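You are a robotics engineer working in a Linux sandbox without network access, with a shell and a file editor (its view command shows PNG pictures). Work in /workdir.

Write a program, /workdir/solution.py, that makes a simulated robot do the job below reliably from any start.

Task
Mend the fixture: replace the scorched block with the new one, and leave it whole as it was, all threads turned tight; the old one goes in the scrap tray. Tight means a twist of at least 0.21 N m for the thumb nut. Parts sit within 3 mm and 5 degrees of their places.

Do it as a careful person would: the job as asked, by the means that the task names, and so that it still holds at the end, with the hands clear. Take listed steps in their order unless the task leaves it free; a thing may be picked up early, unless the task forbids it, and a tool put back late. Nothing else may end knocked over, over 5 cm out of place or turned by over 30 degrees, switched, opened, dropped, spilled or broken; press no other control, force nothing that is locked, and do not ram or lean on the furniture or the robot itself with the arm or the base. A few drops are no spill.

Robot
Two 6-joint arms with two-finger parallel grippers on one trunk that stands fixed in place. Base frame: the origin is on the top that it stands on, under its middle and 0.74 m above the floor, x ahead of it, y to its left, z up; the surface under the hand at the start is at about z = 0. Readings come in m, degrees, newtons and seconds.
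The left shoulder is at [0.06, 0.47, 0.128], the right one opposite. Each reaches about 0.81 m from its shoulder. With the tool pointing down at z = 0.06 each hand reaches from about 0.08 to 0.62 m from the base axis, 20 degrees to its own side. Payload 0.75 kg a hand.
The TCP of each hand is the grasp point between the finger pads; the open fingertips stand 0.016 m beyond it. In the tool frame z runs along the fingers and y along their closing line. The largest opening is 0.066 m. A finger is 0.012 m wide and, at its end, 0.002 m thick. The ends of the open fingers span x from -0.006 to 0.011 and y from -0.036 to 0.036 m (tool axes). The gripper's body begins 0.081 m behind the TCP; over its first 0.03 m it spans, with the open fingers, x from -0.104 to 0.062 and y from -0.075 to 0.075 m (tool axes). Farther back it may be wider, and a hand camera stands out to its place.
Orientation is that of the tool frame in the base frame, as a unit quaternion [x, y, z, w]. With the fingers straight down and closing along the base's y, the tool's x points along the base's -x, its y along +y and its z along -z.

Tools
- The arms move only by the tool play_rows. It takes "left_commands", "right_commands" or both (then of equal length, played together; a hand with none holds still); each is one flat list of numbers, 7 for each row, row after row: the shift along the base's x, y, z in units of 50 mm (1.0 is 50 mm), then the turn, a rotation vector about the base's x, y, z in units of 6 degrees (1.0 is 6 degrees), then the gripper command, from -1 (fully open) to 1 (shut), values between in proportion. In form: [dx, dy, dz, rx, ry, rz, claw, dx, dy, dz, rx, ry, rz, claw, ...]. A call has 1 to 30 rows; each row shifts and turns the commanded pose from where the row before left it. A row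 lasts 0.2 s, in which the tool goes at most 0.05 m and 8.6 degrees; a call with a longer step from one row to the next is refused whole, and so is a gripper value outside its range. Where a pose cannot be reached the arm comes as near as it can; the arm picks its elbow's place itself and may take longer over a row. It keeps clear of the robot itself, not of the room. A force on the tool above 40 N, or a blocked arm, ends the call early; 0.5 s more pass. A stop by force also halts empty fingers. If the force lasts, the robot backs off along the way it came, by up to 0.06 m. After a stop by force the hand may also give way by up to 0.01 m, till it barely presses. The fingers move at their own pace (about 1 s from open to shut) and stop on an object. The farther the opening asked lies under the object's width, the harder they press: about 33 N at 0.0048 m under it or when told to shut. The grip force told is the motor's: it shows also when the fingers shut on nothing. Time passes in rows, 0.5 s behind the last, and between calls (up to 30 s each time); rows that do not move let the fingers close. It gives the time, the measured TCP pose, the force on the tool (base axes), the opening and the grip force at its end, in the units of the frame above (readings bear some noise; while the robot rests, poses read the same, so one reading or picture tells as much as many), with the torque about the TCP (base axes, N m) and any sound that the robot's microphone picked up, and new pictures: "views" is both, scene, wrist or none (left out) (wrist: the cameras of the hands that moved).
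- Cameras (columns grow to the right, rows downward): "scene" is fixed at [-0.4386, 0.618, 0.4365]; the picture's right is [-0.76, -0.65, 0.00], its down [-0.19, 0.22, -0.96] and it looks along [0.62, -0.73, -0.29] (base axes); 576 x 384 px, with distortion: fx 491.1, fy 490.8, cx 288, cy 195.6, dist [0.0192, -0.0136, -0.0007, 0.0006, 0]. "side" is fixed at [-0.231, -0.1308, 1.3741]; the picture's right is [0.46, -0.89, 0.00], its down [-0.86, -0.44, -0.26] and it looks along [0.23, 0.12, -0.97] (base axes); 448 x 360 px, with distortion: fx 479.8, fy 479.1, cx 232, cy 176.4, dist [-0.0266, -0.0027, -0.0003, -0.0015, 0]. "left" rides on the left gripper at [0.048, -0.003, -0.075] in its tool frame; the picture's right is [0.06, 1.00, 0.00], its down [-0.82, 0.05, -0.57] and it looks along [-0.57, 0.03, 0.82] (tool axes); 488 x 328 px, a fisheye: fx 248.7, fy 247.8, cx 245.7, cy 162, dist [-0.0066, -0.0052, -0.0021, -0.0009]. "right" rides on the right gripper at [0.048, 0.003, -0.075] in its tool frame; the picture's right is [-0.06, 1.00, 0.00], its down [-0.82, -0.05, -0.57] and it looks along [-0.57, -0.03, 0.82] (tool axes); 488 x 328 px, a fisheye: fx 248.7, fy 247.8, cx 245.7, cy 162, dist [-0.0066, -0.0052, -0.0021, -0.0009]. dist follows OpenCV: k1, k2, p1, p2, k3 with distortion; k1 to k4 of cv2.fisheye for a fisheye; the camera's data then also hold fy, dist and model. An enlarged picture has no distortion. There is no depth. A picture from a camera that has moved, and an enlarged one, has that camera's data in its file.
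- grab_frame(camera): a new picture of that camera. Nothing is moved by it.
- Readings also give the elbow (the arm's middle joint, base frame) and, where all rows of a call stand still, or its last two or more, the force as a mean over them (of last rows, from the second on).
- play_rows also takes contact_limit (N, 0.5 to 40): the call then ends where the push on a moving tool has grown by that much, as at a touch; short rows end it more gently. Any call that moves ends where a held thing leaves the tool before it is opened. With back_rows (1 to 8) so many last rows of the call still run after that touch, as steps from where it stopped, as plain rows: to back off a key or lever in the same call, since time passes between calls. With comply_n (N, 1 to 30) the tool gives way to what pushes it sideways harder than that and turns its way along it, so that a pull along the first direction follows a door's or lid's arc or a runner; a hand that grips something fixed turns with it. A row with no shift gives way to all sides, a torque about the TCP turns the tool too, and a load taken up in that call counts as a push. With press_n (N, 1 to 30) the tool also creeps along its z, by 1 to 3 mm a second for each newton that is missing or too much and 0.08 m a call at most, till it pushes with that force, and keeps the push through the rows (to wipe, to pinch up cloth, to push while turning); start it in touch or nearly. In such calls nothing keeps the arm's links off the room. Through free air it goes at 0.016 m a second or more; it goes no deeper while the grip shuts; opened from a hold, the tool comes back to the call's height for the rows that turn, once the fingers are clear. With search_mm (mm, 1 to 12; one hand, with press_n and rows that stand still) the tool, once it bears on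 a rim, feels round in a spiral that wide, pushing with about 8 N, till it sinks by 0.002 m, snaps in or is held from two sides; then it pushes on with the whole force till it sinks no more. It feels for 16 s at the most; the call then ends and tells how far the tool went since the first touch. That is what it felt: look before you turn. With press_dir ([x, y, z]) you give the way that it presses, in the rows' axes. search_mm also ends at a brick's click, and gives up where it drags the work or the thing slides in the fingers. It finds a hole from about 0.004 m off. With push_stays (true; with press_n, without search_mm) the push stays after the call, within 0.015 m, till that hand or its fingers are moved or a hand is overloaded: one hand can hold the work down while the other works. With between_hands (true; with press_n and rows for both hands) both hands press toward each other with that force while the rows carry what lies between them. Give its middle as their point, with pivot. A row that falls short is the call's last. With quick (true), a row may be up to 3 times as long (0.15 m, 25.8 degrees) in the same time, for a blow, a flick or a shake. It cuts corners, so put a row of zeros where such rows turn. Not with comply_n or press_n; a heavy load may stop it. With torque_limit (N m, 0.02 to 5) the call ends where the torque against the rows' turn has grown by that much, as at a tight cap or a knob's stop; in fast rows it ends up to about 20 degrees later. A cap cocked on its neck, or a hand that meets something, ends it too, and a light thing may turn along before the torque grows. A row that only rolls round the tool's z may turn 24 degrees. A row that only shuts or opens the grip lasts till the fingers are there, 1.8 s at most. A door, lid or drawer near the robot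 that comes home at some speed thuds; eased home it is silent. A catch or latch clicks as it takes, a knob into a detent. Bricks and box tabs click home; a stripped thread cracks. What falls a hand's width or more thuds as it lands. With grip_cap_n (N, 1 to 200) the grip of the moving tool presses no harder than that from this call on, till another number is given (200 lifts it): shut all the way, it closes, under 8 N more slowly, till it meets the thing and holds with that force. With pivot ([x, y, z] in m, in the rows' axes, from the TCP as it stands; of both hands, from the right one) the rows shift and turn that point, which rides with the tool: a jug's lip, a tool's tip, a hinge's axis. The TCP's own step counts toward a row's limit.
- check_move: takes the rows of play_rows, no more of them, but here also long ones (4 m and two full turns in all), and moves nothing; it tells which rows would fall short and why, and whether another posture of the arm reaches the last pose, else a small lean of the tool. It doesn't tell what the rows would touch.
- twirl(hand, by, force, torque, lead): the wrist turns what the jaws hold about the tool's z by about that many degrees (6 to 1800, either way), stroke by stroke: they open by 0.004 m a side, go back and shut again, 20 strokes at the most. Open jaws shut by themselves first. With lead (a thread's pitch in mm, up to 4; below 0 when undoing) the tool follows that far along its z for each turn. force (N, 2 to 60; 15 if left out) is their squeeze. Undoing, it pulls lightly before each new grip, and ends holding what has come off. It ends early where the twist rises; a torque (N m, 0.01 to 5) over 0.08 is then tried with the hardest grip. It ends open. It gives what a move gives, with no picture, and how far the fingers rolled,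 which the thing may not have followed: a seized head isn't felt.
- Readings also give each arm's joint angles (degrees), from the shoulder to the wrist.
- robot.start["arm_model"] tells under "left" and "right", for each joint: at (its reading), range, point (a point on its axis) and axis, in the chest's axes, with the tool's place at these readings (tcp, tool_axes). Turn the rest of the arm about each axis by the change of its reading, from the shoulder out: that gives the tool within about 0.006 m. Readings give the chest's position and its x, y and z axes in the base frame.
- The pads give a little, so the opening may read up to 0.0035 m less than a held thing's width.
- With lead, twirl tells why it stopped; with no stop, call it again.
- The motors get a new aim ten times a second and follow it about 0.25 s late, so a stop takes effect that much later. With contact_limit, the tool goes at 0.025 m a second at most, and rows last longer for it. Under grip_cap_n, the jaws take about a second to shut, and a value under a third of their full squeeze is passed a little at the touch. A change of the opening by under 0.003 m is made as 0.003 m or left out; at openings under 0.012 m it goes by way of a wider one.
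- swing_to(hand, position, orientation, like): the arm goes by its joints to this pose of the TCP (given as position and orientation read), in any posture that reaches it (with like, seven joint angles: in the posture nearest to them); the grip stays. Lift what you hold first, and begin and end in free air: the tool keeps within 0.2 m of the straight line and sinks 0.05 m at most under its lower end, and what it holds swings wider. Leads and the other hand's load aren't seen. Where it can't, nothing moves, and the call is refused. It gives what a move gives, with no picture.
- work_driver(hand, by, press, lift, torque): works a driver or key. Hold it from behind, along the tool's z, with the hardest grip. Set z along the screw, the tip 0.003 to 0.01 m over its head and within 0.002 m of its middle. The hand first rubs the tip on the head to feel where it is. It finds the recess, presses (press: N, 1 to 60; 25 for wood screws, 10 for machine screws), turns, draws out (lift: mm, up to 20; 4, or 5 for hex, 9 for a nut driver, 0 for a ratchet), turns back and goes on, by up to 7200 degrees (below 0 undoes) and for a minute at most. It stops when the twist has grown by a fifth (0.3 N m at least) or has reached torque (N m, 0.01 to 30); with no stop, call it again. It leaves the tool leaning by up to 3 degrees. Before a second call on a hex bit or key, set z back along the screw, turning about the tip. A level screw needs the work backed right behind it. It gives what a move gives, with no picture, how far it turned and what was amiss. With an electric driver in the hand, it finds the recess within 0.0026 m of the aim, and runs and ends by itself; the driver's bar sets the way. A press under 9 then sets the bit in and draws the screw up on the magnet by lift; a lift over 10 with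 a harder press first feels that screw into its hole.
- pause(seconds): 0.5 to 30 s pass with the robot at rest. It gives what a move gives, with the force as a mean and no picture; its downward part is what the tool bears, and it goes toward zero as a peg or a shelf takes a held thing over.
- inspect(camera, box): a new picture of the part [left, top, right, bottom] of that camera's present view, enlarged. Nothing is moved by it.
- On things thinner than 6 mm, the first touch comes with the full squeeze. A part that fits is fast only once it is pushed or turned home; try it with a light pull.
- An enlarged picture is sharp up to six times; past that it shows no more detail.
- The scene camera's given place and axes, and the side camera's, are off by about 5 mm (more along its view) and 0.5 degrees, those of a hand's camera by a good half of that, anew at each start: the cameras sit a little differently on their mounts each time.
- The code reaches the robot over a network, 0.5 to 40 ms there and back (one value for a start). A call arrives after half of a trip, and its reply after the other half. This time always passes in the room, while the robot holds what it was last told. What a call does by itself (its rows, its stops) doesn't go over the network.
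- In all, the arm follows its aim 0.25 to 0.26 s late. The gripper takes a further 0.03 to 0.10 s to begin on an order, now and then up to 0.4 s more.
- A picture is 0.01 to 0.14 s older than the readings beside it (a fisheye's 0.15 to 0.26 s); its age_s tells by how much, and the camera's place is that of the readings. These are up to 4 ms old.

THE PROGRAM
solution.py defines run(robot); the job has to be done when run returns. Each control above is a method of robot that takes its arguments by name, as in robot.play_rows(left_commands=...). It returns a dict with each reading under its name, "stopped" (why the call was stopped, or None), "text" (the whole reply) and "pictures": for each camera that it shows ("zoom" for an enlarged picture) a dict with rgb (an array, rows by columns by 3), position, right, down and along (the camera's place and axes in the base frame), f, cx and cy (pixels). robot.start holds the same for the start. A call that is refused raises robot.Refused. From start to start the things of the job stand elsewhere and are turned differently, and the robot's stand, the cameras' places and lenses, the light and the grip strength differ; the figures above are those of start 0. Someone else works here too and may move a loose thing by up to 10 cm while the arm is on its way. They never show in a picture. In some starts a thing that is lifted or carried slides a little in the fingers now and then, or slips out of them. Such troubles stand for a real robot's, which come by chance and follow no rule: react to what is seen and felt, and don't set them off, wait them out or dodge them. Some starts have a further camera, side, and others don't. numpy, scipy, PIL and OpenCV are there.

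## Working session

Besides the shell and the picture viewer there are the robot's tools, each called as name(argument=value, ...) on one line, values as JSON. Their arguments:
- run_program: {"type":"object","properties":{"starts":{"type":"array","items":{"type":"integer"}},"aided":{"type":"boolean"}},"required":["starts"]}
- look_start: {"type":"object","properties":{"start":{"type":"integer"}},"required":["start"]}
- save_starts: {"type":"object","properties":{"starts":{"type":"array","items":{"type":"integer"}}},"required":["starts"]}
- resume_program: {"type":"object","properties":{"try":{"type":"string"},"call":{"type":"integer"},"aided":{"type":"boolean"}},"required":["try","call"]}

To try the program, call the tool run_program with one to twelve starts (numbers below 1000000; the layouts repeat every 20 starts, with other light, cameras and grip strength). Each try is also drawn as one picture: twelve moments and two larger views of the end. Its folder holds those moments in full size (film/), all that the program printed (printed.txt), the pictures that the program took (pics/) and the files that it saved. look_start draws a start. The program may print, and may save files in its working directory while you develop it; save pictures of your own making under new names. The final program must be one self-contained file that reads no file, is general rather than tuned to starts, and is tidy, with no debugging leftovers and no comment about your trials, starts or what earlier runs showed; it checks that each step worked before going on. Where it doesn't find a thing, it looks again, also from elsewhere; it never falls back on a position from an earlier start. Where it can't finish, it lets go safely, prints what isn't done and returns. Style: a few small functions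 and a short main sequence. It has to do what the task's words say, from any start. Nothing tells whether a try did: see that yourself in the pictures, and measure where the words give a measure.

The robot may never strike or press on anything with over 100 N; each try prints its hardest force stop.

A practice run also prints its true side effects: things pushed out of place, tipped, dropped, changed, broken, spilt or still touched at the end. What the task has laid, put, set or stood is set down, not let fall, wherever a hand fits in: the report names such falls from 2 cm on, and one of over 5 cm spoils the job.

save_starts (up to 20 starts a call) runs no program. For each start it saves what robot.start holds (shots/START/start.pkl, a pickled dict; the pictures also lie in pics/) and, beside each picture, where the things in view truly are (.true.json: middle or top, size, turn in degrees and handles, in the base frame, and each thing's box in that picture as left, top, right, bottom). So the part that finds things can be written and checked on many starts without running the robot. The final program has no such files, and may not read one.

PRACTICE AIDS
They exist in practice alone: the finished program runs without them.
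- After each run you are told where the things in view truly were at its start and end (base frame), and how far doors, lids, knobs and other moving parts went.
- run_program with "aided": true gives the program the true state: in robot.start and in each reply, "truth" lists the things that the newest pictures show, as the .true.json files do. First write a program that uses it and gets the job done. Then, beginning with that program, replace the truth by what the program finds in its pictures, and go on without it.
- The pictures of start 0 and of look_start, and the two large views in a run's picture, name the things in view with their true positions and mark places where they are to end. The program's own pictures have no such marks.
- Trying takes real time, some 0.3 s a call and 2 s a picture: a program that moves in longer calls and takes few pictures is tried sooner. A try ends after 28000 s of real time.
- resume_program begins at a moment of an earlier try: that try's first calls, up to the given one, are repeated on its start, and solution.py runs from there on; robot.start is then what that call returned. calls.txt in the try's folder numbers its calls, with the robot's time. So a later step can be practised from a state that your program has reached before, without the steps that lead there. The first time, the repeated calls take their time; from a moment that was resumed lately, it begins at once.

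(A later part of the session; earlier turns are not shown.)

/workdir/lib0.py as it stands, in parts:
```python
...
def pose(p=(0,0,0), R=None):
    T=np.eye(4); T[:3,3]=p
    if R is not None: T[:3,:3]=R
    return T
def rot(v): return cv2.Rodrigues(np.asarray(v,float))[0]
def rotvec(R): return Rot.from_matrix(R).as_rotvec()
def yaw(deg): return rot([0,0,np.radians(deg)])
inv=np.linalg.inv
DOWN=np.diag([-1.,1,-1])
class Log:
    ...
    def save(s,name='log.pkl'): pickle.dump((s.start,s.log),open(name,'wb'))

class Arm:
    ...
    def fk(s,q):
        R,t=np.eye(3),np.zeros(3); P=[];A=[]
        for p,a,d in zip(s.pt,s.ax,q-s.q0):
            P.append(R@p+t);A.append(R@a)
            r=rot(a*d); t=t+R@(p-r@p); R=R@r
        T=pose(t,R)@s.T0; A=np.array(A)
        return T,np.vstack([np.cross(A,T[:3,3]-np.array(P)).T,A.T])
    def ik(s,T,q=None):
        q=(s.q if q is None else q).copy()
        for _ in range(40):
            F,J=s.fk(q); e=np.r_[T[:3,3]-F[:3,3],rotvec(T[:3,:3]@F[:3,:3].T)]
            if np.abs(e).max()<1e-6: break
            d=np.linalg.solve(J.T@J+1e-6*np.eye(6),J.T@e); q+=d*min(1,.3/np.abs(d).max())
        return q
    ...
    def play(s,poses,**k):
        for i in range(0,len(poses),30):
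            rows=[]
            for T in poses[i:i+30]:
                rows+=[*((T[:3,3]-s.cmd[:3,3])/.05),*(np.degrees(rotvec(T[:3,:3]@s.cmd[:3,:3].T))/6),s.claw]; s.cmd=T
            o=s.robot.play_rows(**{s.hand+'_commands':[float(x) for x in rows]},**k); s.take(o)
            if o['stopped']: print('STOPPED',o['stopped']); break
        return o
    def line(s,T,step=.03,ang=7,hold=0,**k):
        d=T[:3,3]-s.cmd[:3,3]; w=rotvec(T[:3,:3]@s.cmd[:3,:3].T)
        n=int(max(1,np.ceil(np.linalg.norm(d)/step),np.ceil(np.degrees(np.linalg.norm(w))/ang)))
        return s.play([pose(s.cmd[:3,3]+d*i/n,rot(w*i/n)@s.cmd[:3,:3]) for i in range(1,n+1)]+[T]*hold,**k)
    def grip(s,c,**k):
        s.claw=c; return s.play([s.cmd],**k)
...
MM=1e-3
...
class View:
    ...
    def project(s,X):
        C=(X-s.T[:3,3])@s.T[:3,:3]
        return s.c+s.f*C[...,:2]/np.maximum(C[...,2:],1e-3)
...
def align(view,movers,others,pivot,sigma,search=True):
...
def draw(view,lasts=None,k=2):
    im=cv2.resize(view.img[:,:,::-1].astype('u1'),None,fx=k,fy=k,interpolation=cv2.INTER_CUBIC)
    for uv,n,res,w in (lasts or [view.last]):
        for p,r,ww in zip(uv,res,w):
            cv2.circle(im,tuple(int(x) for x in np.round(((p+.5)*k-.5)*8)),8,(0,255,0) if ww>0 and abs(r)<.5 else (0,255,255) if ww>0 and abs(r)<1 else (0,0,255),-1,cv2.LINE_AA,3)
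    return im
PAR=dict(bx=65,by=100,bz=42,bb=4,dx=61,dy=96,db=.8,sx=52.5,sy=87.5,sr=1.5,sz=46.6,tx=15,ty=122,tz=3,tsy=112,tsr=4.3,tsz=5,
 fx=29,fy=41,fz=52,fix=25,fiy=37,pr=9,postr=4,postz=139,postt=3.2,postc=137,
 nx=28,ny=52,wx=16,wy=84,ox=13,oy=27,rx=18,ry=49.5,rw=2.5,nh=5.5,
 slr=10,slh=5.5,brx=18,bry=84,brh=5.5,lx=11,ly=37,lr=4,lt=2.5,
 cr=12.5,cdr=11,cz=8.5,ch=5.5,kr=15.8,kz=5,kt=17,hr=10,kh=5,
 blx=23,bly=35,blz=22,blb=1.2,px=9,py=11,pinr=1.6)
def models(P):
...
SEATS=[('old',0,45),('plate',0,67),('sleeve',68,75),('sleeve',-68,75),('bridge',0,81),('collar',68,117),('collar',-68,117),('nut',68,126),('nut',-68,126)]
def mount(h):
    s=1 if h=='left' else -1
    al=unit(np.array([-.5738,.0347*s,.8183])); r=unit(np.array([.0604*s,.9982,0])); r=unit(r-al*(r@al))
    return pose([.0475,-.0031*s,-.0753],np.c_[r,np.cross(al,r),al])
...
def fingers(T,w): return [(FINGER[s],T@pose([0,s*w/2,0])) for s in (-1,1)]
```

```bash
cd /workdir; grep -v "^right_\|^chest\|elbow" runs/005_start5/out.txt
```

```text
mount 0.9466019417475728 [ 3.3695  0.9498 -1.201 ]
mount 0.9854368932038835 [ 0.8431 -1.2211 -4.0487]
right n 5 q [ 72. -28. 112.   1.  96.  13.] dq [-0.41 -1.03  0.93  1.14 -0.59 -0.2 ] ql 0.82 pos [ -52.9 -281.1  253.1] innov [-3.2 -2.  -1. ] tilt [-1.62  1.35]
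right n 7 q [ 71.  -1.  89.   0.  93. -19.] dq [-0.63 -1.14  1.42  1.41 -0.93 -0.31] ql 0.77 pos [  -1.7 -152.5  239.1] innov [ 0.2 -0.7 -1.9] tilt [-1.55 -0.08]
right n 9 q [ 75.  14.  73.  -0.  94. -15.] dq [-0.61 -1.15  1.53  1.42 -0.92 -0.33] ql 0.76 pos [ -0.9 -70.6 220. ] innov [-0.3 -0.4 -0.5] tilt [-1.47 -0.18]
right n 11 q [ 77.  29.  53.  -0.  98. -13.] dq [-0.56 -1.27  1.92  1.44 -1.1  -0.28] ql 0.83 pos [  0.3  -3.3 198.6] innov [-0.7 -0.5 -1. ] tilt [-1.36 -0.48]
right n 13 q [ 75.  16.  79.  -0.  87. -15.] dq [-0.58 -0.98  1.15  1.48 -0.74 -0.  ] ql 0.74 pos [ -0.  -65.8 176.6] innov [0.6 1.9 1.8] tilt [-1.48 -1.06]
right n 15 q [ 75.  16.  79.  -0.  88. -55.] dq [-0.81 -0.8   0.94  1.63 -0.39 -0.56] ql 0.72 pos [  1.1 -67.6 176.4] innov [ 1.1 -0.5 -0.2] tilt [-1.69 -1.72]
right n 17 q [ 75.  16.  79.  -1.  88. -94.] dq [-0.83 -0.5   0.54  1.65 -0.1  -0.58] ql 0.65 pos [  1.7 -67.9 176.5] innov [ 0.3  0.8 -0.2] tilt [-1.15 -2.3 ]
right n 19 q [ 75.  15.  80.  -1.  86. -15.] dq [-0.6  -0.95  1.22  1.39 -0.76 -0.47] ql 0.74 pos [ -1.  -68.  174.1] innov [-1.  -0.6 -0.2] tilt [-1.09 -0.74]
right n 21 q [75. 15. 80. -1. 86. 30.] dq [-0.28 -1.13  1.42  1.05 -1.03  0.05] ql 0.83 pos [ -1.  -67.8 174.4] innov [-1.2  0.3  0.2] tilt [-0.39 -0.58]
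right n 23 q [75. 15. 80. -1. 86. 75.] dq [-0.11 -0.83  0.94  0.73 -0.66  0.23] ql 0.79 pos [ -0.3 -68.  175. ] innov [0.1 0.9 0.3] tilt [ 0.25 -1.09]
right n 25 q [ 75.  15.  80.  -1.  86. 120.] dq [ 0.01 -0.28  0.07  0.54  0.14  0.37] ql 0.88 pos [  0.  -67.4 176. ] innov [0.1 1.2 0.5] tilt [ 0.36 -1.75]
right n 27 q [75. 15. 81. -1. 85. 75.] dq [-0.09 -0.86  0.98  0.73 -0.7   0.24] ql 0.77 pos [ -1.  -68.4 173.9] innov [-0.3 -1.2 -0.4] tilt [ 0.01 -0.33]
left n 29 q [ 72. -28. 112.   1.  96.  13.] dq [ 1.79 -1.54  1.12  1.59 -3.65  3.53] ql 0.71 pos [-59.8 251.9 253.8] innov [-9.9 -9.2  0.4] tilt [-1.18 -4.71]
left n 31 q [ 68.  -4.  93.  -0.  96. -23.] dq [ 0.6  -1.93  1.79  2.12 -3.81  2.66] ql 0.79 pos [  0.5 156.9 240.3] innov [ 3.7  3.9 -1.2] tilt [-2.06  0.14]
left n 33 q [ 73.  11.  78.  -1.  96. -19.] dq [ 0.31 -1.73  1.84  2.15 -3.86  2.12] ql 0.76 pos [  0.5  72.4 219.9] innov [ 2.   0.2 -1.7] tilt [-1.61  0.8 ]
left n 35 q [ 76.  25.  61.  -1.  98. -16.] dq [ 0.34 -1.7   2.07  1.97 -4.17  2.13] ql 0.83 pos [ -0.5   2.7 198.4] innov [ 0.4 -0.3 -1.4] tilt [-1.03  0.45]
left n 37 q [ 74.  13.  84.  -1.  89. -18.] dq [ 0.42 -1.56  1.5   1.98 -3.95  2.16] ql 0.76 pos [ -1.1  66.5 177.9] innov [-0.1 -1.8  1.9] tilt [-1.45  1.2 ]
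left n 39 q [ 74.  12.  84.  -1.  89. -58.] dq [ 0.15 -1.35  1.27  2.3  -3.45  1.76] ql 0.73 pos [ -1.3  69.2 178. ] innov [ 0.6  0.8 -0.3] tilt [-2.09  1.93]
left n 41 q [ 74.  12.  84.  -2.  90. -97.] dq [ 0.14 -1.    0.83  2.3  -3.05  1.87] ql 0.72 pos [ -0.3  68.8 177.9] innov [ 0.3 -0.6 -0.1] tilt [-1.26  2.54]
left n 43 q [ 74.  12.  86.  -1.  88. -18.] dq [ 0.46 -1.57  1.62  2.01 -3.8   2.02] ql 0.76 pos [ -2.3  69.3 175.2] innov [-1.5  0.7 -0.1] tilt [-1.23  0.68]
left n 45 q [74. 11. 86. -1. 87. 27.] dq [ 0.88 -1.67  1.62  1.45 -3.96  2.72] ql 0.82 pos [ -3.1  69.  176.7] innov [-0.9 -0.7  0.6] tilt [-0.45  0.41]
left n 47 q [73. 11. 86. -1. 87. 71.] dq [ 1.1  -1.34  1.19  1.14 -3.61  2.77] ql 0.80 pos [ -1.1  68.8 176.6] innov [-0.2 -0.9 -0.1] tilt [0.14 0.83]
left n 49 q [ 74.  11.  86.  -2.  87. 117.] dq [ 1.17 -0.94  0.57  0.94 -3.02  3.01] ql 0.89 pos [ -0.3  68.4 177. ] innov [ 0.4 -0.8  0.4] tilt [0.75 1.31]
left n 51 q [73. 11. 87. -1. 86. 72.] dq [ 1.08 -1.35  1.25  1.1  -3.68  2.9 ] ql 0.80 pos [ -2.1  70.  175.6] innov [-0.1  0.9 -0.6] tilt [ 0.15 -0.05]
left n 54 q [73. 11. 86. -1. 87. 72.] dq [ 1.05 -1.39  1.47  1.11 -3.71  2.86] ql 0.81 pos [ -0.7  69.9 182.2] innov [-0.1  0.8 -0.9] tilt [0.1  0.03]
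left n 56 q [73. 11. 89. -1. 82. 71.] dq [ 1.08 -1.36  1.27  1.11 -3.67  2.92] ql 0.81 pos [  0.1  66.2 156.8] innov [-0.  -0.8  0.8] tilt [ 0.18 -0.87]
left n 59 q [73. 12. 91. -1. 81. 71.] dq [ 1.03 -1.47  1.37  1.13 -3.95  3.1 ] ql 0.79 pos [ -0.5  68.3 146. ] innov [ 0.4 -0.4  0.3] tilt [-0.09  0.1 ]
left n 62 q [73. 12. 90. -1. 82. 71.] dq [ 1.09 -1.38  1.38  1.13 -3.81  2.95] ql 0.79 pos [ -1.   69.9 145.6] innov [-0.5  0.4 -0.7] tilt [-0.27  0.74]
t: 64.1
left_position: [0.1785, 0.0874, 0.144]
left_orientation: [0.019, 0.999, 0.038, -0.003]
left_force: [-0.3, 0.0, -0.3]
left_mean force: [-0.93, 2.7, -0.79]
left_torque: [-0.05, 0.11, 0.0]
left_gripper_width: 0.0313
left_gripper_force: 12.9
left_joint angles: [73.3, 12.4, 0.0, 90.2, -1.0, 81.7, 71.2]
left joints allow a turn about the tool's z of: [240.0, -100.0]
left n 64 q [73. 12. 90. -1. 82. 71.] dq [ 1.02 -1.33  1.3   1.16 -3.71  2.89] ql 0.79 pos [ -0.6  67.9 146.4] innov [0.4 0.  0. ] tilt [-0.2   0.52]
t: 134.0
left_position: [0.1783, 0.0877, 0.1473]
left_orientation: [-0.667, 0.744, 0.033, 0.027]
left_force: [0.0, 0.3, -0.1]
left_mean force: [-0.39, 1.08, -0.23]
left_torque: [-0.01, -0.05, 0.04]
left_gripper_width: 0.0655
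left_gripper_force: 0.0
left_joint angles: [73.3, 12.5, 0.0, 89.5, -1.1, 82.8, 157.2]
fingers rolled: -800.0
strokes: 5
left n 66 q [ 73.  13.  89.  -1.  83. 157.] dq [ 0.68 -0.76  0.59  1.6  -3.44  2.26] ql 0.78 pos [  0.4  65.9 148.9] innov [ 1.5 -2.1 -0.4] tilt [-0.8   0.98]
[{'name': 'thumb nut', 'centre': [0.17, 0.078, 0.137], 'size': [0.032, 0.03, 0.017], 'yaw': -20.0, 'tilt': 0, 'foot_top_z': [0.128, 0.145]}, {'name': 'thumb nut', 'centre': [0.17, -0.058, 0.134], 'size': [0.032, 0.03, 0.017], 'yaw': -90.0, 'tilt': 0, 'foot_top_z': [0.126, 0.143]}]
t: 204.6
left_position: [0.1786, 0.0889, 0.1476]
left_orientation: [-0.577, 0.815, 0.045, 0.021]
left_force: [-0.2, 0.4, -0.8]
left_mean force: [-0.36, 0.94, -0.54]
left_torque: [-0.01, -0.07, -0.02]
left_gripper_width: 0.066
left_gripper_force: 0.0
left_joint angles: [73.1, 12.9, 0.0, 88.8, -0.7, 83.9, 143.7]
fingers rolled: -710.0
strokes: 5
left n 68 q [ 73.  13.  89.  -1.  84. 144.] dq [ 0.96 -0.75  0.47  1.32 -3.59  2.63] ql 0.70 pos [  0.4  65.3 150. ] innov [-0.7 -1.3  0.5] tilt [-1.05  1.59]
[{'name': 'thumb nut', 'centre': [0.17, 0.078, 0.139], 'size': [0.032, 0.03, 0.017], 'yaw': -35.0, 'tilt': 0, 'foot_top_z': [0.131, 0.148]}, {'name': 'thumb nut', 'centre': [0.17, -0.058, 0.134], 'size': [0.032, 0.03, 0.017], 'yaw': -90.0, 'tilt': 0, 'foot_top_z': [0.126, 0.143]}]
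t: 268.9
left_position: [0.1784, 0.0881, 0.15]
left_orientation: [-0.66, 0.749, 0.051, 0.026]
left_force: [0.3, 0.6, -0.5]
left_mean force: [-0.43, 0.71, -0.38]
left_torque: [0.02, -0.04, -0.02]
left_gripper_width: 0.0461
left_gripper_force: 0.0
left_joint angles: [72.9, 13.5, 0.0, 87.6, -0.3, 85.4, 155.7]
fingers rolled: -705.0
strokes: 5
left n 70 q [ 73.  14.  87.  -0.  86. 156.] dq [ 0.74 -0.34  0.01  1.67 -3.26  2.26] ql 0.72 pos [  0.7  64.  151.7] innov [ 0.7 -1.  -0.5] tilt [-2.09  2.45]
[{'name': 'thumb nut', 'centre': [0.17, 0.078, 0.142], 'size': [0.032, 0.03, 0.017], 'yaw': -54.0, 'tilt': 0, 'foot_top_z': [0.133, 0.15]}, {'name': 'thumb nut', 'centre': [0.17, -0.058, 0.134], 'size': [0.032, 0.03, 0.017], 'yaw': -90.0, 'tilt': 0, 'foot_top_z': [0.126, 0.143]}]
```

```bash
cd /workdir && cat > src/ctl0.py <<'EOF'
OUT=open('out.txt','w')
def say(*a): print(*a,file=OUT,flush=True)
def run(robot):
    robot=Log(robot)
    try: main(robot)
    except Exception:
        import traceback; say(traceback.format_exc())
    finally: robot.save()
WIDE=[84,0,408,200]; NEAR=[175,60,335,200]
BAND=np.radians([.13,.7,.42,.2,.3,.25])
M=models(PAR)
class Part:
    def __init__(s,kind,T): s.kind=kind; s.solids=M[kind]; s.T=T; s.seat=T.copy(); s.on=True
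def shapes(parts): return [(p.solids,p.T) for p in parts]
def up(h): return pose([0,0,h])
def mm(v): return (np.asarray(v)*1000).round(1)
class Hand(Arm):
    def setup(s):
        s.side=1 if s.hand=='left' else -1
        s.dq=np.zeros(6); s.bias=np.zeros(6); s.lean=np.zeros(6); s.held=None
        s.rest=pose([0.12,s.side*0.27,0.25],yaw(-60*s.side)@DOWN)
        s.swing(s.rest)
        v=View(s.robot.inspect(camera=s.hand,box=[94,30,394,320])['pictures']['zoom'],mount(s.hand))
        D,q,sd=align(v,fingers(np.eye(4),s.width),[],v.T[:3,3],[.003]*3+[.004]*3)
        s.mount=inv(D)@v.T
    def swing(s,T):
        s.take(s.robot.swing_to(hand=s.hand,position=T[:3,3].tolist(),orientation=Rot.from_matrix(T[:3,:3]).as_quat().tolist(),like=np.insert(np.degrees(s.ik(T)),2,0).tolist())); s.cmd=T
        say('swing',s.o['t'],s.o['stopped'],np.degrees(s.ik(T)-s.q).round(2))
    @property
    def at(s): return s.fk(s.q+s.dq)[0]
    def glide(s,goal,step=.03,learn=.5,tag=''):
        A=s.at; d=goal[:3,3]-A[:3,3]; w=rotvec(goal[:3,:3]@A[:3,:3].T)
        n=int(max(2,np.ceil(np.linalg.norm(d)/step),np.ceil(np.degrees(np.linalg.norm(w))/6.5)))
        q=s.q; P=[]
        for i in range(1,n+1):
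            q2=s.ik(pose(A[:3,3]+d*i/n,rot(w*i/n)@A[:3,:3]),q+s.dq)-s.dq
            s.lean=np.clip(s.lean+3*(q2-q),-BAND,BAND); q=q2
            P.append(s.fk(q+s.bias+s.lean)[0])
        s.play(P+P[-1:])
        e=q-s.q; s.bias+=learn*e*(np.abs(s.lean)>.95*BAND)
        err=s.at[:3,3]-goal[:3,3]
        say('  glide',tag,s.robot.n,'d',mm(d),'err',mm(err),'qerr',np.degrees(e).round(2),'F',s.force)
        return err
    def move(s,goal,tol=.0006,step=.03,n=4):
        for i in range(n):
            e=s.glide(goal,step)
            if np.linalg.norm(e*[1,1,.4])<tol: break
    def open(s,w): s.grip(float(np.clip(1-w/.033,-1,1)))
    def view(s,box):
        if box is NEAR and s.side<0: box=[156,60,316,200]
        return View(s.robot.inspect(camera=s.hand,box=box)['pictures']['zoom'],s.at@s.mount)
    def own(s): return fingers(s.at,s.width)+([(s.held.solids,s.at@s.grasp)] if s.held else [])
    def look(s,parts,sig=.01,box=WIDE):
        v=s.view(box); T=s.at; sc=shapes([p for p in parts if p.on])
        D,ql,sd=align(v,sc,s.own(),T[:3,3]+[0,0,.05],[.002+sig*.15]*3+[sig]*3)
        T2=inv(D)@T
        if ql>.4: s.dq=s.ik(T2,s.q+s.dq)-s.q
        say(s.hand,'look',s.robot.n,'t',s.o['t'],'ql %.2f'%ql,'innov',mm((T2-T)[:3,3]),'tilt',np.degrees(T2[:2,2]).round(2),'sd',mm(sd))
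        cv2.imwrite('d%03d_look.jpg'%s.robot.n,draw(v))
        v.T=s.at@s.mount
        s.robot.log.append(('fit',dict(n=s.robot.n,cam=v.T,parts=[(p.kind,p.T) for p in parts if p.on],tool=s.at,w=s.width,held=(s.held.kind,s.at@s.grasp) if s.held else None),None))
        return v
    def locate(s,part,parts,sig,v=None):
        v=v or s.view(NEAR if part.kind in ('nut','collar','sleeve') else WIDE)
        T=s.at@s.grasp if part is s.held else part.T
        D,ql,sd=align(v,[(part.solids,T)],fingers(s.at,s.width)+shapes([p for p in parts if p is not part]),T[:3,3],sig)
        if ql>.3: part.T=D@T
        if part is s.held and ql>.3: s.grasp=inv(s.at)@part.T
        say(s.hand,'locate',part.kind,s.robot.n,'ql %.2f'%ql,'innov',mm((D@T-T)[:3,3]),np.degrees(rotvec(D[:3,:3])).round(1),'at',mm(part.T[:3,3]),'in hand',mm((inv(s.at)@part.T)[:3,3]),'sd',mm(sd))
        cv2.imwrite('d%03d_%s.jpg'%(s.robot.n,part.kind),draw(v))
        s.robot.log.append(('loc',dict(n=s.robot.n,cam=v.T,part=(part.kind,part.T),parts=[(p.kind,p.T) for p in parts if p is not part],tool=s.at,w=s.width),None))
        return ql
    def roll(s,deg,**k):
        n=int(np.ceil(abs(deg)/23)); return s.play([s.cmd@pose(R=yaw(-deg*i/n)) for i in range(1,n+1)],**k)
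    @property
    def wrist(s): return np.degrees(s.q[5])*s.side
GRIP=dict(nut=(32,21),collar=(25,18),sleeve=(20,30),bridge=(36,39),plate=(56,17),old=(46,27),new=(46,27))
def grip_pose(A,part,T):
    ya=-90*A.side
    if part.kind not in ('nut','collar','sleeve'):
        a=np.degrees(np.arctan2(T[1,0],T[0,0])); ya+=(a+90)%180-90
    return pose(T[:3,3]+[0,0,GRIP[part.kind][1]*MM],yaw(ya)@DOWN)
def fixed_zoom(robot,c,r,cams=('scene','side')):
    for cam in cams:
        p=robot.start['pictures'][cam]; v=View(p); u=v.project(np.array(c)); R=r*p['f']/((c-p['position'])@p['along']); H,W=p['rgb'].shape[:2]
        o=robot.inspect(camera=cam,box=[int(max(0,u[0]-R)),int(max(0,u[1]-R*.7)),int(min(W,u[0]+R)),int(min(H,u[1]+R*.7))])
    return o
def truth(robot,name):
    for n,k,o in robot.log[::-1]:
        if o and 'pictures' in o and o['pictures'] and 'truth' in o: return [(t['centre'],t['yaw'],t['tilt']) for t in o['truth'] if name in t['name']]
EOF
cat > src/exp3.py <<'EOF'
def main(robot):
    L,R=Hand(robot,'left'),Hand(robot,'right')
    F=pose(np.array([t for t in robot.start['truth'] if t['name']=='nest plate'][0]['centre'])*[1,1,0])
    parts=[Part('base',F)]+[Part(n,F@pose([0,y*MM,z*MM])) for n,y,z in SEATS]
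    base,old,plate,sl,sr,bridge,cl,cr,nl,nr=parts
    R.setup(); L.setup()
    for A in (L,R): A.look(parts,.05,[94,30,394,320])
    def take(A,p):
        G=grip_pose(A,p,p.T)
        A.claw=float(np.clip(1-(GRIP[p.kind][0]+20)/33,-1,1))
        H=G.copy();H[2,3]=.2
        A.glide(H); 
        H[2,3]=G[2,3]+.028
        A.glide(H); v=A.look(parts)
        A.locate(p,parts,[.001,.001,.0005,.005,.005,.005],None if p.kind in ('nut','collar','sleeve') else v)
        G=grip_pose(A,p,p.T)
        A.move(G,step=.01); A.look(parts); A.move(G)
        if p.kind=='nut':
            for i in range(14):
                A.open(.044); A.roll(-155-A.wrist); A.grip(1); w=A.width
                A.roll(310); tq=A.torque.copy()
                say('stroke',i,A.o['t'],w,A.width,tq,A.force,mm(A.at[:3,3]-G[:3,3]),np.degrees(A.q).round(1))
                if i>=6:
                    z=A.at[2,3]; c=A.cmd; A.line(up(.014)@c,step=.005); say(' pull',mm(A.at[2,3]-z),A.force,A.width)
                    if A.at[2,3]-z>.005: break
                    A.line(c)
                A.line(up(.0011)@A.cmd)
        else: A.grip(1)
        say('gripped',A.width,A.o[A.hand+'_gripper_force'])
        p.on=False; A.held=p; A.grasp=inv(A.at)@p.T if p.kind!='nut' else pose([0,0,.021],DOWN)
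        if p.kind!='nut':
            v=A.look(parts); A.locate(p,parts,[.002]*3+[.03]*3,None if p.kind in ('nut','collar','sleeve') else v)
        H=A.at.copy(); H[2,3]=.155+GRIP[p.kind][1]*MM
        A.glide(H,step=.008,tag='lift')
        if p.kind=='nut': A.roll(-20-A.wrist)
        v=A.look(parts); A.locate(p,parts,[.002]*3+[.03]*3,None if p.kind in ('nut','collar','sleeve') else v)
        say(truth(robot,{'old':'scorched'}.get(p.kind,p.kind)))
        if A is L: fixed_zoom(robot,F[:3,3]+[0,.068,.15],.05,['scene'])
    def park(A,p,xy):
        G=grip_pose(A,p,pose([*xy,0])); G[2,3]=A.grasp[2,3]
        H=G.copy(); H[2,3]=A.at[2,3]; A.glide(H)
        A.glide(up(.015)@G); A.glide(up(-.004)@G,step=.004,learn=0,tag='touch')
        p.T=A.at@A.grasp; A.open(A.width+.018); A.held=None
        A.glide(up(.035)@G,step=.01); A.locate(p,parts,[.003]*3+[.01]*3)
        say(truth(robot,{'old':'scorched'}.get(p.kind,p.kind)))
        H[2,3]=.2;A.glide(H)
    for A,p,xy in ((R,nr,(.12,-.24)),(R,cr,(.12,-.18)),(L,nl,(.15,.27)),(L,cl,(.15,.22)),(L,bridge,(.06,.2)),(L,sl,(.15,.17)),(R,sr,(.19,-.18)),(R,plate,(.03,-.2)),(R,old,(.29,-.19))):
        say('=====',A.hand,p.kind); take(A,p); park(A,p,xy)
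    for y in (.068,0):
        for ya in (-90,-45,0):
            L.glide(F@pose([0,y,.18],yaw(ya)@DOWN)); L.look(parts); L.look(parts,box=[150,0,340,130])
    L.glide(L.rest)
    fixed_zoom(robot,F[:3,3]+[0,0,.07],.14); fixed_zoom(robot,F[:3,3]+[0,0.04,.09],.07)
    for p in (cl,bridge,plate): fixed_zoom(robot,p.T[:3,3],.1)
EOF
cat lib0.py src/ctl0.py src/exp3.py > solution.py
```

```text
(no output)
```

run_program(starts=[18], aided=true)

```text
start 18: the program ran to its end; ended at 416 s after 337 calls; force stops 1, the hardest at 44 N; side effects: none; picture: runs/006_start18/film.png
truly, at the start (base frame, m): new block middle [0.27, 0.237, 0.016], turned -142.0 degrees; nest plate middle [0.27, 0.01, 0.073], turned -90.0 degrees; pressure bridge middle [0.27, 0.01, 0.099], turned -90.0 degrees; spacer sleeve middle [0.27, 0.078, 0.09], turned -90.0 degrees; thrust collar middle [0.27, 0.078, 0.121], turned -90.0 degrees; spacer sleeve middle [0.27, -0.058, 0.09], turned -90.0 degrees; thrust collar middle [0.27, -0.058, 0.121], turned -90.0 degrees; thumb nut middle [0.27, 0.078, 0.134], turned -90.0 degrees; thumb nut middle [0.27, -0.058, 0.134], turned -90.0 degrees; scorched block middle [0.27, 0.01, 0.06], turned -90.0 degrees; scrap bin top [0.235, -0.333, 0.004], turned -73.0 degrees; scrap tray middle [0.235, -0.333, 0.023], turned -73.0 degrees; leaflet middle [0.546, -0.004, 0.133], turned -91.0 degrees
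truly, at the end (base frame, m): new block middle [0.27, 0.237, 0.016], turned -142.0 degrees; nest plate middle [0.035, -0.208, 0.007], turned -91.0 degrees; pressure bridge middle [0.058, 0.211, 0.018], turned -90.0 degrees; spacer sleeve middle [0.149, 0.169, 0.015], turned -90.0 degrees; thrust collar middle [0.15, 0.218, 0.005], turned -88.0 degrees; spacer sleeve middle [0.194, -0.181, 0.015], turned -93.0 degrees; thrust collar middle [0.124, -0.183, 0.005], turned -92.0 degrees; thumb nut middle [0.149, 0.266, 0.009], turned 33.0 degrees; thumb nut middle [0.125, -0.232, 0.009], turned 74.0 degrees; scorched block middle [0.291, -0.192, 0.016], turned -90.0 degrees; scrap bin top [0.235, -0.333, 0.004], turned -73.0 degrees; scrap tray middle [0.235, -0.333, 0.023], turned -73.0 degrees; leaflet middle [0.546, -0.004, 0.133], turned -91.0 degrees
STOPPED stopped in row 6 (left hand): the force on the tool passed its limit at 44 N (the readings are from after the stop); the commanded pose is now the measured one
```

```bash
cd /workdir; cut -c1-190 runs/006_start18/out.txt | head -90
```

```text
swing 1.7 None [ 0.33 -0.78  0.18 -0.05 -0.3  -0.24]
swing 3.5 None [ 0.23 -0.79  0.09 -0.05 -0.2   0.13]
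left look 5 t 3.5 ql 0.88 innov [ 4.3 -6.6  1.1] tilt [ 4.2  -0.04] sd [1.  0.7 0.9 2.3 2.7 2.3]
right look 6 t 1.7 ql 0.84 innov [ 6.9 -2.6 -4.9] tilt [ 2.88 -2.62] sd [1.1 0.7 0.9 2.3 2.8 2.5]
===== right nut
  glide  7 d [141.8 213.8 -43.2] err [ 0.1 -3.  -9.9] qerr [ 0.19 -0.66 -0.89 -0.01 -0.12  0.33] F [-4.  -7.1 -2.1]
  glide  8 d [ -0.1   3.  -15.1] err [ 0.9  1.3 -5.8] qerr [ 0.06 -0.71 -0.01 -0.07  0.31 -0.16] F [3.  7.4 2.2]
right look 9 t 7.6 ql 0.68 innov [ 2.4 -0.2  2.5] tilt [-0.66 -0.39] sd [0.1 0.1 0.2 1.  1.1 1. ]
right locate nut 10 ql 0.56 innov [-0.1  0.2 -0.5] [-0.2 -0.1 -0. ] at [269.9 -57.8 125.5] in hand [ 0.6  2.9 46.3] sd [0.1 0.1 0.2 4.4 4.7 5. ]
  glide  11 d [ -3.5  -0.9 -25.3] err [ 0.1  0.5 -2.8] qerr [-0.06 -0.51  0.26  0.12 -0.21 -0.03] F [3.  6.2 1.6]
  glide  12 d [-0.1 -0.5  2.8] err [-0.6  0.8 -2.1] qerr [-0.1  -0.27  0.03 -0.02  0.07 -0.04] F [3.5 6.1 0.6]
  glide  13 d [ 0.6 -0.8  2.1] err [-0.9 -0.1 -0.6] qerr [-0.11  0.04 -0.19  0.02  0.08 -0.05] F [2.8 5.5 0.3]
  glide  14 d [0.9 0.1 0.6] err [-0.3 -1.   1.1] qerr [ 0.08  0.14 -0.   -0.13 -0.29  0.22] F [-1.7 -2.6 -1.7]
right look 15 t 12.6 ql 0.64 innov [ 0.5 -0.5 -0.2] tilt [ 0.01 -0.06] sd [0.1 0.1 0.1 0.9 1.1 1. ]
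  glide  16 d [-0.2  1.5 -1. ] err [-1.2 -0.   1.3] qerr [-0.03  0.29 -0.2  -0.25  0.09  0.1 ] F [-1.4 -4.5 -1.9]
  glide  17 d [ 1.2  0.  -1.3] err [-0.4  0.2  1. ] qerr [-0.11  0.16 -0.07  0.12  0.08 -0.03] F [-2.5 -4.4 -0.7]
stroke 0 22.3 0.0295 0.0295 [-0.21 -0.15 -0.04] [-1.7 -1.3  1.1] [ 0.9 -0.5  0.4] [  62.2   20.9   75.9    2.9   82.3 -154.1]
stroke 1 31.5 0.0308 0.0308 [-0.27 -0.1  -0.02] [0.  0.5 7.1] [ 0.8 -0.4  1.2] [  62.2   21.    75.7    2.9   82.5 -154.6]
stroke 2 41.0 0.0297 0.0295 [-0.24 -0.14 -0.04] [0.9 0.3 4.4] [ 0.8 -0.4  2.1] [  62.2   21.    75.6    2.9   82.7 -154.5]
stroke 3 50.5 0.0306 0.0304 [-0.15 -0.21 -0.03] [-0.2  0.   0.3] [1.7 0.  2.7] [  62.1   20.9   75.5    2.9   82.6 -154.6]
stroke 4 60.0 0.0297 0.0295 [-0.27 -0.21 -0.01] [0.2 1.2 0.2] [1.7 0.3 4.4] [  62.1   20.9   75.1    3.    82.9 -154.6]
stroke 5 69.5 0.0304 0.0304 [-0.26 -0.16  0.01] [-0.9 -0.2  1.7] [ 1.5 -0.2  5.4] [  62.1   20.9   75.1    2.9   83.1 -154.3]
stroke 6 79.0 0.0301 0.0297 [-0.23 -0.1  -0.08] [0.2 0.8 1.9] [ 1.  -0.4  6.4] [  62.1   20.9   74.8    3.    83.6 -154.8]
 pull 0.1 [ -1.5  -2.8 -18.6] 0.0297
stroke 7 90.2 0.0297 0.0297 [-0.12 -0.02 -0.01] [0.3 0.2 0.1] [3.1 0.9 6.2] [  61.9   21.1   74.5    3.    83.4 -154.7]
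 pull 11.3 [-1.9 -2.8 -2. ] 0.0297
gripped 0.0297 32.6
  glide lift 60 d [ 0.  0. 12.] err [-0.2 -0.6 -2.1] qerr [ 0.   -0.13 -0.21  0.01  0.    0.35] F [-1.6 -1.9 -2.5]
right look 62 t 94.6 ql 0.80 innov [-1.8  0.1 -0.4] tilt [ 0.52 -0.43] sd [0.3 0.2 0.5 1.4 1.7 1.5]
right locate nut 63 ql 0.68 innov [3.8 4.1 2.6] [-0.9  0.8  0. ] at [275.  -54.2 156.4] in hand [-5.5 -0.4 18.4] sd [ 0.1  0.1  0.1  4.2  4.  18.4]
[([0.27, 0.078, 0.134], -90.0, 0), ([0.276, -0.054, 0.165], 35.0, 2)]
  glide  64 d [-151.1 -181.9    0. ] err [ 0.4 -2.5  4.5] qerr [ 0.33  1.2  -0.08 -0.1  -0.27  0.59] F [0.9 4.  1.3]
  glide  65 d [  -0.4    2.5 -146. ] err [-0.7  2.7 -0.5] qerr [-0.46 -0.33  0.23  0.21  0.41 -0.6 ] F [0.5 1.7 1.5]
  glide touch 66 d [  0.7  -2.7 -18.5] err [0.  2.6 3.1] qerr [-0.19  0.34  0.46  0.06 -0.42  0.19] F [-1.  -3.3 17.7]
  glide  68 d [-6.8 -1.7 36.7] err [ 0.9 -0.1  1.6] qerr [ 0.08  0.47 -0.09  0.21  0.03  0.  ] F [ 0.7 -0.8 -2.5]
right locate nut 69 ql 0.60 innov [ 1.6 -0.   0.6] [ 0.2 -0.   0. ] at [ 121.9 -231.7   -0.3] in hand [-8.1 -0.8 55.3] sd [0.1 0.2 0.2 5.  6.6 9.6]
[([0.27, 0.078, 0.134], -90.0, 0), ([0.125, -0.232, 0.009], 74.0, 0)]
  glide  70 d [ -0.9   0.1 145.1] err [-1.4 -0.4  0.3] qerr [-0.11  0.17 -0.08 -0.21 -0.06 -0.14] F [-0.4 -0.1 -2.9]
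===== right collar
  glide  71 d [151.4 182.4  -0.3] err [ 1.9 -1.2 -6.3] qerr [ 0.24 -0.74 -0.06  0.09 -0.27  0.46] F [-2.9 -5.8 -2. ]
  glide  72 d [ -1.9   1.2 -30.7] err [ 1.5  0.9 -2.4] qerr [ 0.11 -0.31  0.03  0.03  0.36  0.29] F [4.4 7.4 1.4]
right look 73 t 108.4 ql 0.60 innov [ 0.9 -0.2 -0.2] tilt [-0.3  -0.22] sd [0.2 0.1 0.2 1.1 1.3 1. ]
right locate collar 74 ql 0.07 innov [ 0.8 -1.6 -0.1] [ 0.  0. -0.] at [270. -58. 117.] in hand [ 0.7  2.1 43.4] sd [0.2 0.2 0.5 5.  5.  5. ]
  glide  75 d [ -2.4  -0.8 -25.4] err [0.5 0.7 0.5] qerr [-0.15 -0.    0.1   0.39  0.12 -0.04] F [1.8 5.2 1.7]
  glide  76 d [-0.5 -0.7 -0.5] err [-1.4 -0.2 -1.3] qerr [-0.06  0.09 -0.39 -0.21  0.24  0.17] F [3.4 5.5 0.3]
  glide  77 d [1.4 0.2 1.3] err [-0.1 -0.2  1.9] qerr [ 0.02  0.11  0.19 -0.05 -0.3   0.03] F [-1.8 -2.4 -0.9]
  glide  78 d [ 0.1  0.2 -1.9] err [1.8 0.3 1.9] qerr [ 0.06  0.02  0.32  0.28 -0.08 -0.47] F [ 0.  -0.2  0.5]
right look 79 t 113.5 ql 0.55 innov [ 0.7 -0.5  0.2] tilt [0.42 0.19] sd [0.1 0.1 0.2 0.9 1.2 1.1]
  glide  80 d [-2.4  0.2 -2.1] err [-1.4  2.1  0.3] qerr [-0.17 -0.04  0.12 -0.23  0.21  0.25] F [-0.3 -0.8  0.8]
  glide  81 d [ 1.4 -2.1 -0.3] err [-0.7 -1.1 -1.3] qerr [-0.09 -0.   -0.25  0.17 -0.07 -0.38] F [-1.7 -1.8 -0.1]
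  glide  82 d [0.7 1.1 1.3] err [0.1 1.  1. ] qerr [-0.01 -0.17  0.46 -0.08 -0.31  0.37] F [-3.3 -5.1 -1.1]
  glide  83 d [-0.1 -1.  -1. ] err [ 1.4  1.7 -0.6] qerr [ 0.12 -0.09  0.03 -0.15  0.57 -0.19] F [1.5 4.9 2.4]
gripped 0.0231 32.5
right look 85 t 119.3 ql 0.55 innov [0.9 0.1 0. ] tilt [-0.29  0.26] sd [0.1 0.1 0.2 0.9 1.2 1.2]
right locate collar 86 ql 0.16 innov [-0.7 -2.6 -1.6] [ 0.4  0.4 -0.1] at [270. -58. 117.] in hand [ 1.9  0.7 17.4] sd [ 0.4  0.7  1.7 29.4 28.3 28.6]
  glide lift 87 d [ 0.   0.  38.6] err [ 0.5 -0.5 -1.8] qerr [ 0.05 -0.14 -0.13  0.07  0.03 -0.5 ] F [-1.  0. -4.]
right look 88 t 121.4 ql 0.62 innov [-0.5  0.5 -1.1] tilt [-0.45  0.03] sd [0.2 0.2 0.2 1.2 1.5 1.1]
right locate collar 89 ql 0.07 innov [ 5.5 -5.5 -0.8] [0.4 0.9 0. ] at [270. -58. 117.] in hand [ 1.8  0.3 53.1] sd [ 0.2  0.3  0.6 21.5 22.8 29.4]
[([0.27, 0.078, 0.121], -90.0, 0), ([0.271, -0.058, 0.159], -93.0, 1)]
  glide  90 d [-150.8 -123.8    0. ] err [0.3 0.3 2.6] qerr [-0.04  0.54 -0.05  0.14  0.3   0.22] F [1.1 4.4 1.3]
  glide  91 d [  -0.3   -0.3 -140.4] err [-2.2  2.7 -0.1] qerr [-0.38 -0.35  0.43 -0.28 -0.05 -0.16] F [-0.4  1.2  2.6]
  glide touch 92 d [  2.2  -2.7 -18.9] err [-0.1  2.   3.6] qerr [ 0.05  0.34  0.48 -0.3  -0.64  0.75] F [-0.6 -3.5 18.1]
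  glide  94 d [-8.5 -1.9 35. ] err [-0.3 -0.9  1.6] qerr [ 0.09  0.41 -0.12 -0.21 -0.22  0.22] F [ 0.3 -0.6 -3.5]
right locate collar 95 ql 0.38 innov [ 1.2 -1.2  2.2] [ 0.1  0.1 -0. ] at [ 121.1 -180.9    1.8] in hand [ 0.1 -1.6 52.2] sd [0.1 0.1 0.3 7.9 8.  9.8]
[([0.27, 0.078, 0.121], -90.0, 0), ([0.124, -0.183, 0.005], -92.0, 0)]
  glide  96 d [  0.3   0.9 146.1] err [ 0.5 -2.7  2.9] qerr [ 0.12  0.72 -0.16  0.11 -0.28 -0.01] F [ 0.  -0.9 -3. ]
===== left nut
  glide  97 d [ 144.7 -184.4  -48.7] err [  1.3   1.7 -11.9] qerr [ 0.31 -1.14 -0.59 -0.13 -0.05  0.17] F [-2.9  4.5 -2.8]
  glide  98 d [ -1.3  -1.7 -13.1] err [ 0.7  0.  -4.7] qerr [-0.1  -0.39 -0.31  0.4   0.34  0.04] F [ 4.3 -6.4  0.7]
left look 99 t 135.0 ql 0.74 innov [ 6.2  6.3 -1.2] tilt [-0.29  0.63] sd [0.1 0.2 0.2 1.2 1.2 1. ]
left locate nut 100 ql 0.64 innov [-0.2 -0.3 -0.2] [ 0.3 -0.  -0. ] at [269.8  77.7 125.8] in hand [-7.1 -6.8 43.3] sd [0.1 0.1 0.2 3.5 4.2 4.9]
  glide  101 d [ -7.1  -6.6 -22.3] err [-0.3  0.1 -2. ] qerr [-0.02 -0.11 -0.22 -0.03  0.2   0.15] F [ 0.9 -0.3  2. ]
  glide  102 d [ 0.3 -0.1  2. ] err [-1.5  1.4 -1.7] qerr [-0.   -0.14 -0.13 -0.17 -0.42 -0.16] F [-0.6  2.1 -0.4]
  glide  103 d [ 1.5 -1.4  1.7] err [ 0.1 -1.  -0. ] qerr [-0.01 -0.18  0.26 -0.11 -0.08 -0.01] F [-1.1  1.  -0.7]
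  glide  104 d [-0.1  1.   0. ] err [ 0.  -1.3 -1.3] qerr [-0.01 -0.1  -0.1  -0.16  0.46  0.19] F [ 3.5 -5.4  0.4]
left look 105 t 139.9 ql 0.75 innov [ 0.2 -0.3 -0.5] tilt [ 0.35 -0.24] sd [0.1 0.1 0.1 0.9 0.9 0.9]
  glide  106 d [-0.2  1.6  1.8] err [-1.3  1.2 -0.3] qerr [-0.02 -0.02 -0.03 -0.13 -0.44  0.08] F [ 0.4 -1.2 -1.5]
  glide  107 d [ 1.3 -1.2  0.3] err [ 0.3 -1.1 -0.3] qerr [-0.05 -0.11  0.1   0.04  0.19 -0.11] F [ 1.1 -0.3 -1.7]
  glide  108 d [-0.3  1.1  0.3] err [ 0.3 -0.2  0.3] qerr [ 0.01 -0.    0.06  0.01  0.01 -0.06] F [ 1.1 -4.2 -1.2]
stroke 0 150.7 0.0308 0.0308 [ 0.02  0.36 -0.04] [ 2.8 -4.2 -0.2] [0.  1.  1.9] [ 59.7  17.8  80.9   4.2  83.  154.4]
stroke 1 160.0 0.0295 0.0295 [-0.16  0.24 -0.04] [ 2.4 -3.5  1.2] [0.  1.3 3.8] [ 59.6  17.7  80.7   4.2  83.3 154.2]
stroke 2 169.4 0.0308 0.0308 [-0.25  0.05  0.01] [-0.4  0.3  0.6] [0.1 1.7 5.7] [ 59.6  17.6  80.5   4.2  83.6 154.7]
stroke 3 178.6 0.0297 0.0297 [-0.02  0.07 -0.03] [ 2.  -2.4  1.9] [0.3 1.4 7.7] [ 59.6  17.4  80.3   4.1  83.7 154.7]
stroke 4 187.8 0.0306 0.0306 [-0.02  0.12 -0.02] [-0.6  1.5  2.9] [0.1 1.4 9.4] [ 59.7  17.4  80.1   4.1  84.  154.6]
stroke 5 197.0 0.0306 0.0304 [0.01 0.03 0.  ] [-0.2 -0.2  1.6] [-0.   1.7 10.9] [ 59.7  17.3  79.9   4.   84.2 154.9]
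stroke 6 206.2 0.0297 0.0297 [ 0.01 -0.01 -0.05] [-2.5  1.6  2.2] [-0.1  1.7 12.3] [ 59.7  17.3  79.7   4.   84.5 154.8]
 pull 0.4 [ -0.1   0.3 -22. ] 0.0297
stroke 7 217.2 0.0308 0.0308 [-0.15 -0.04  0.02] [0.7 0.  0. ] [ 0.1  0.4 12.5] [ 59.8  17.4  79.5   4.   84.5 154.9]
 pull 10.2 [-1.2  1.7 -2.3] 0.0308
gripped 0.0308 33.2
```

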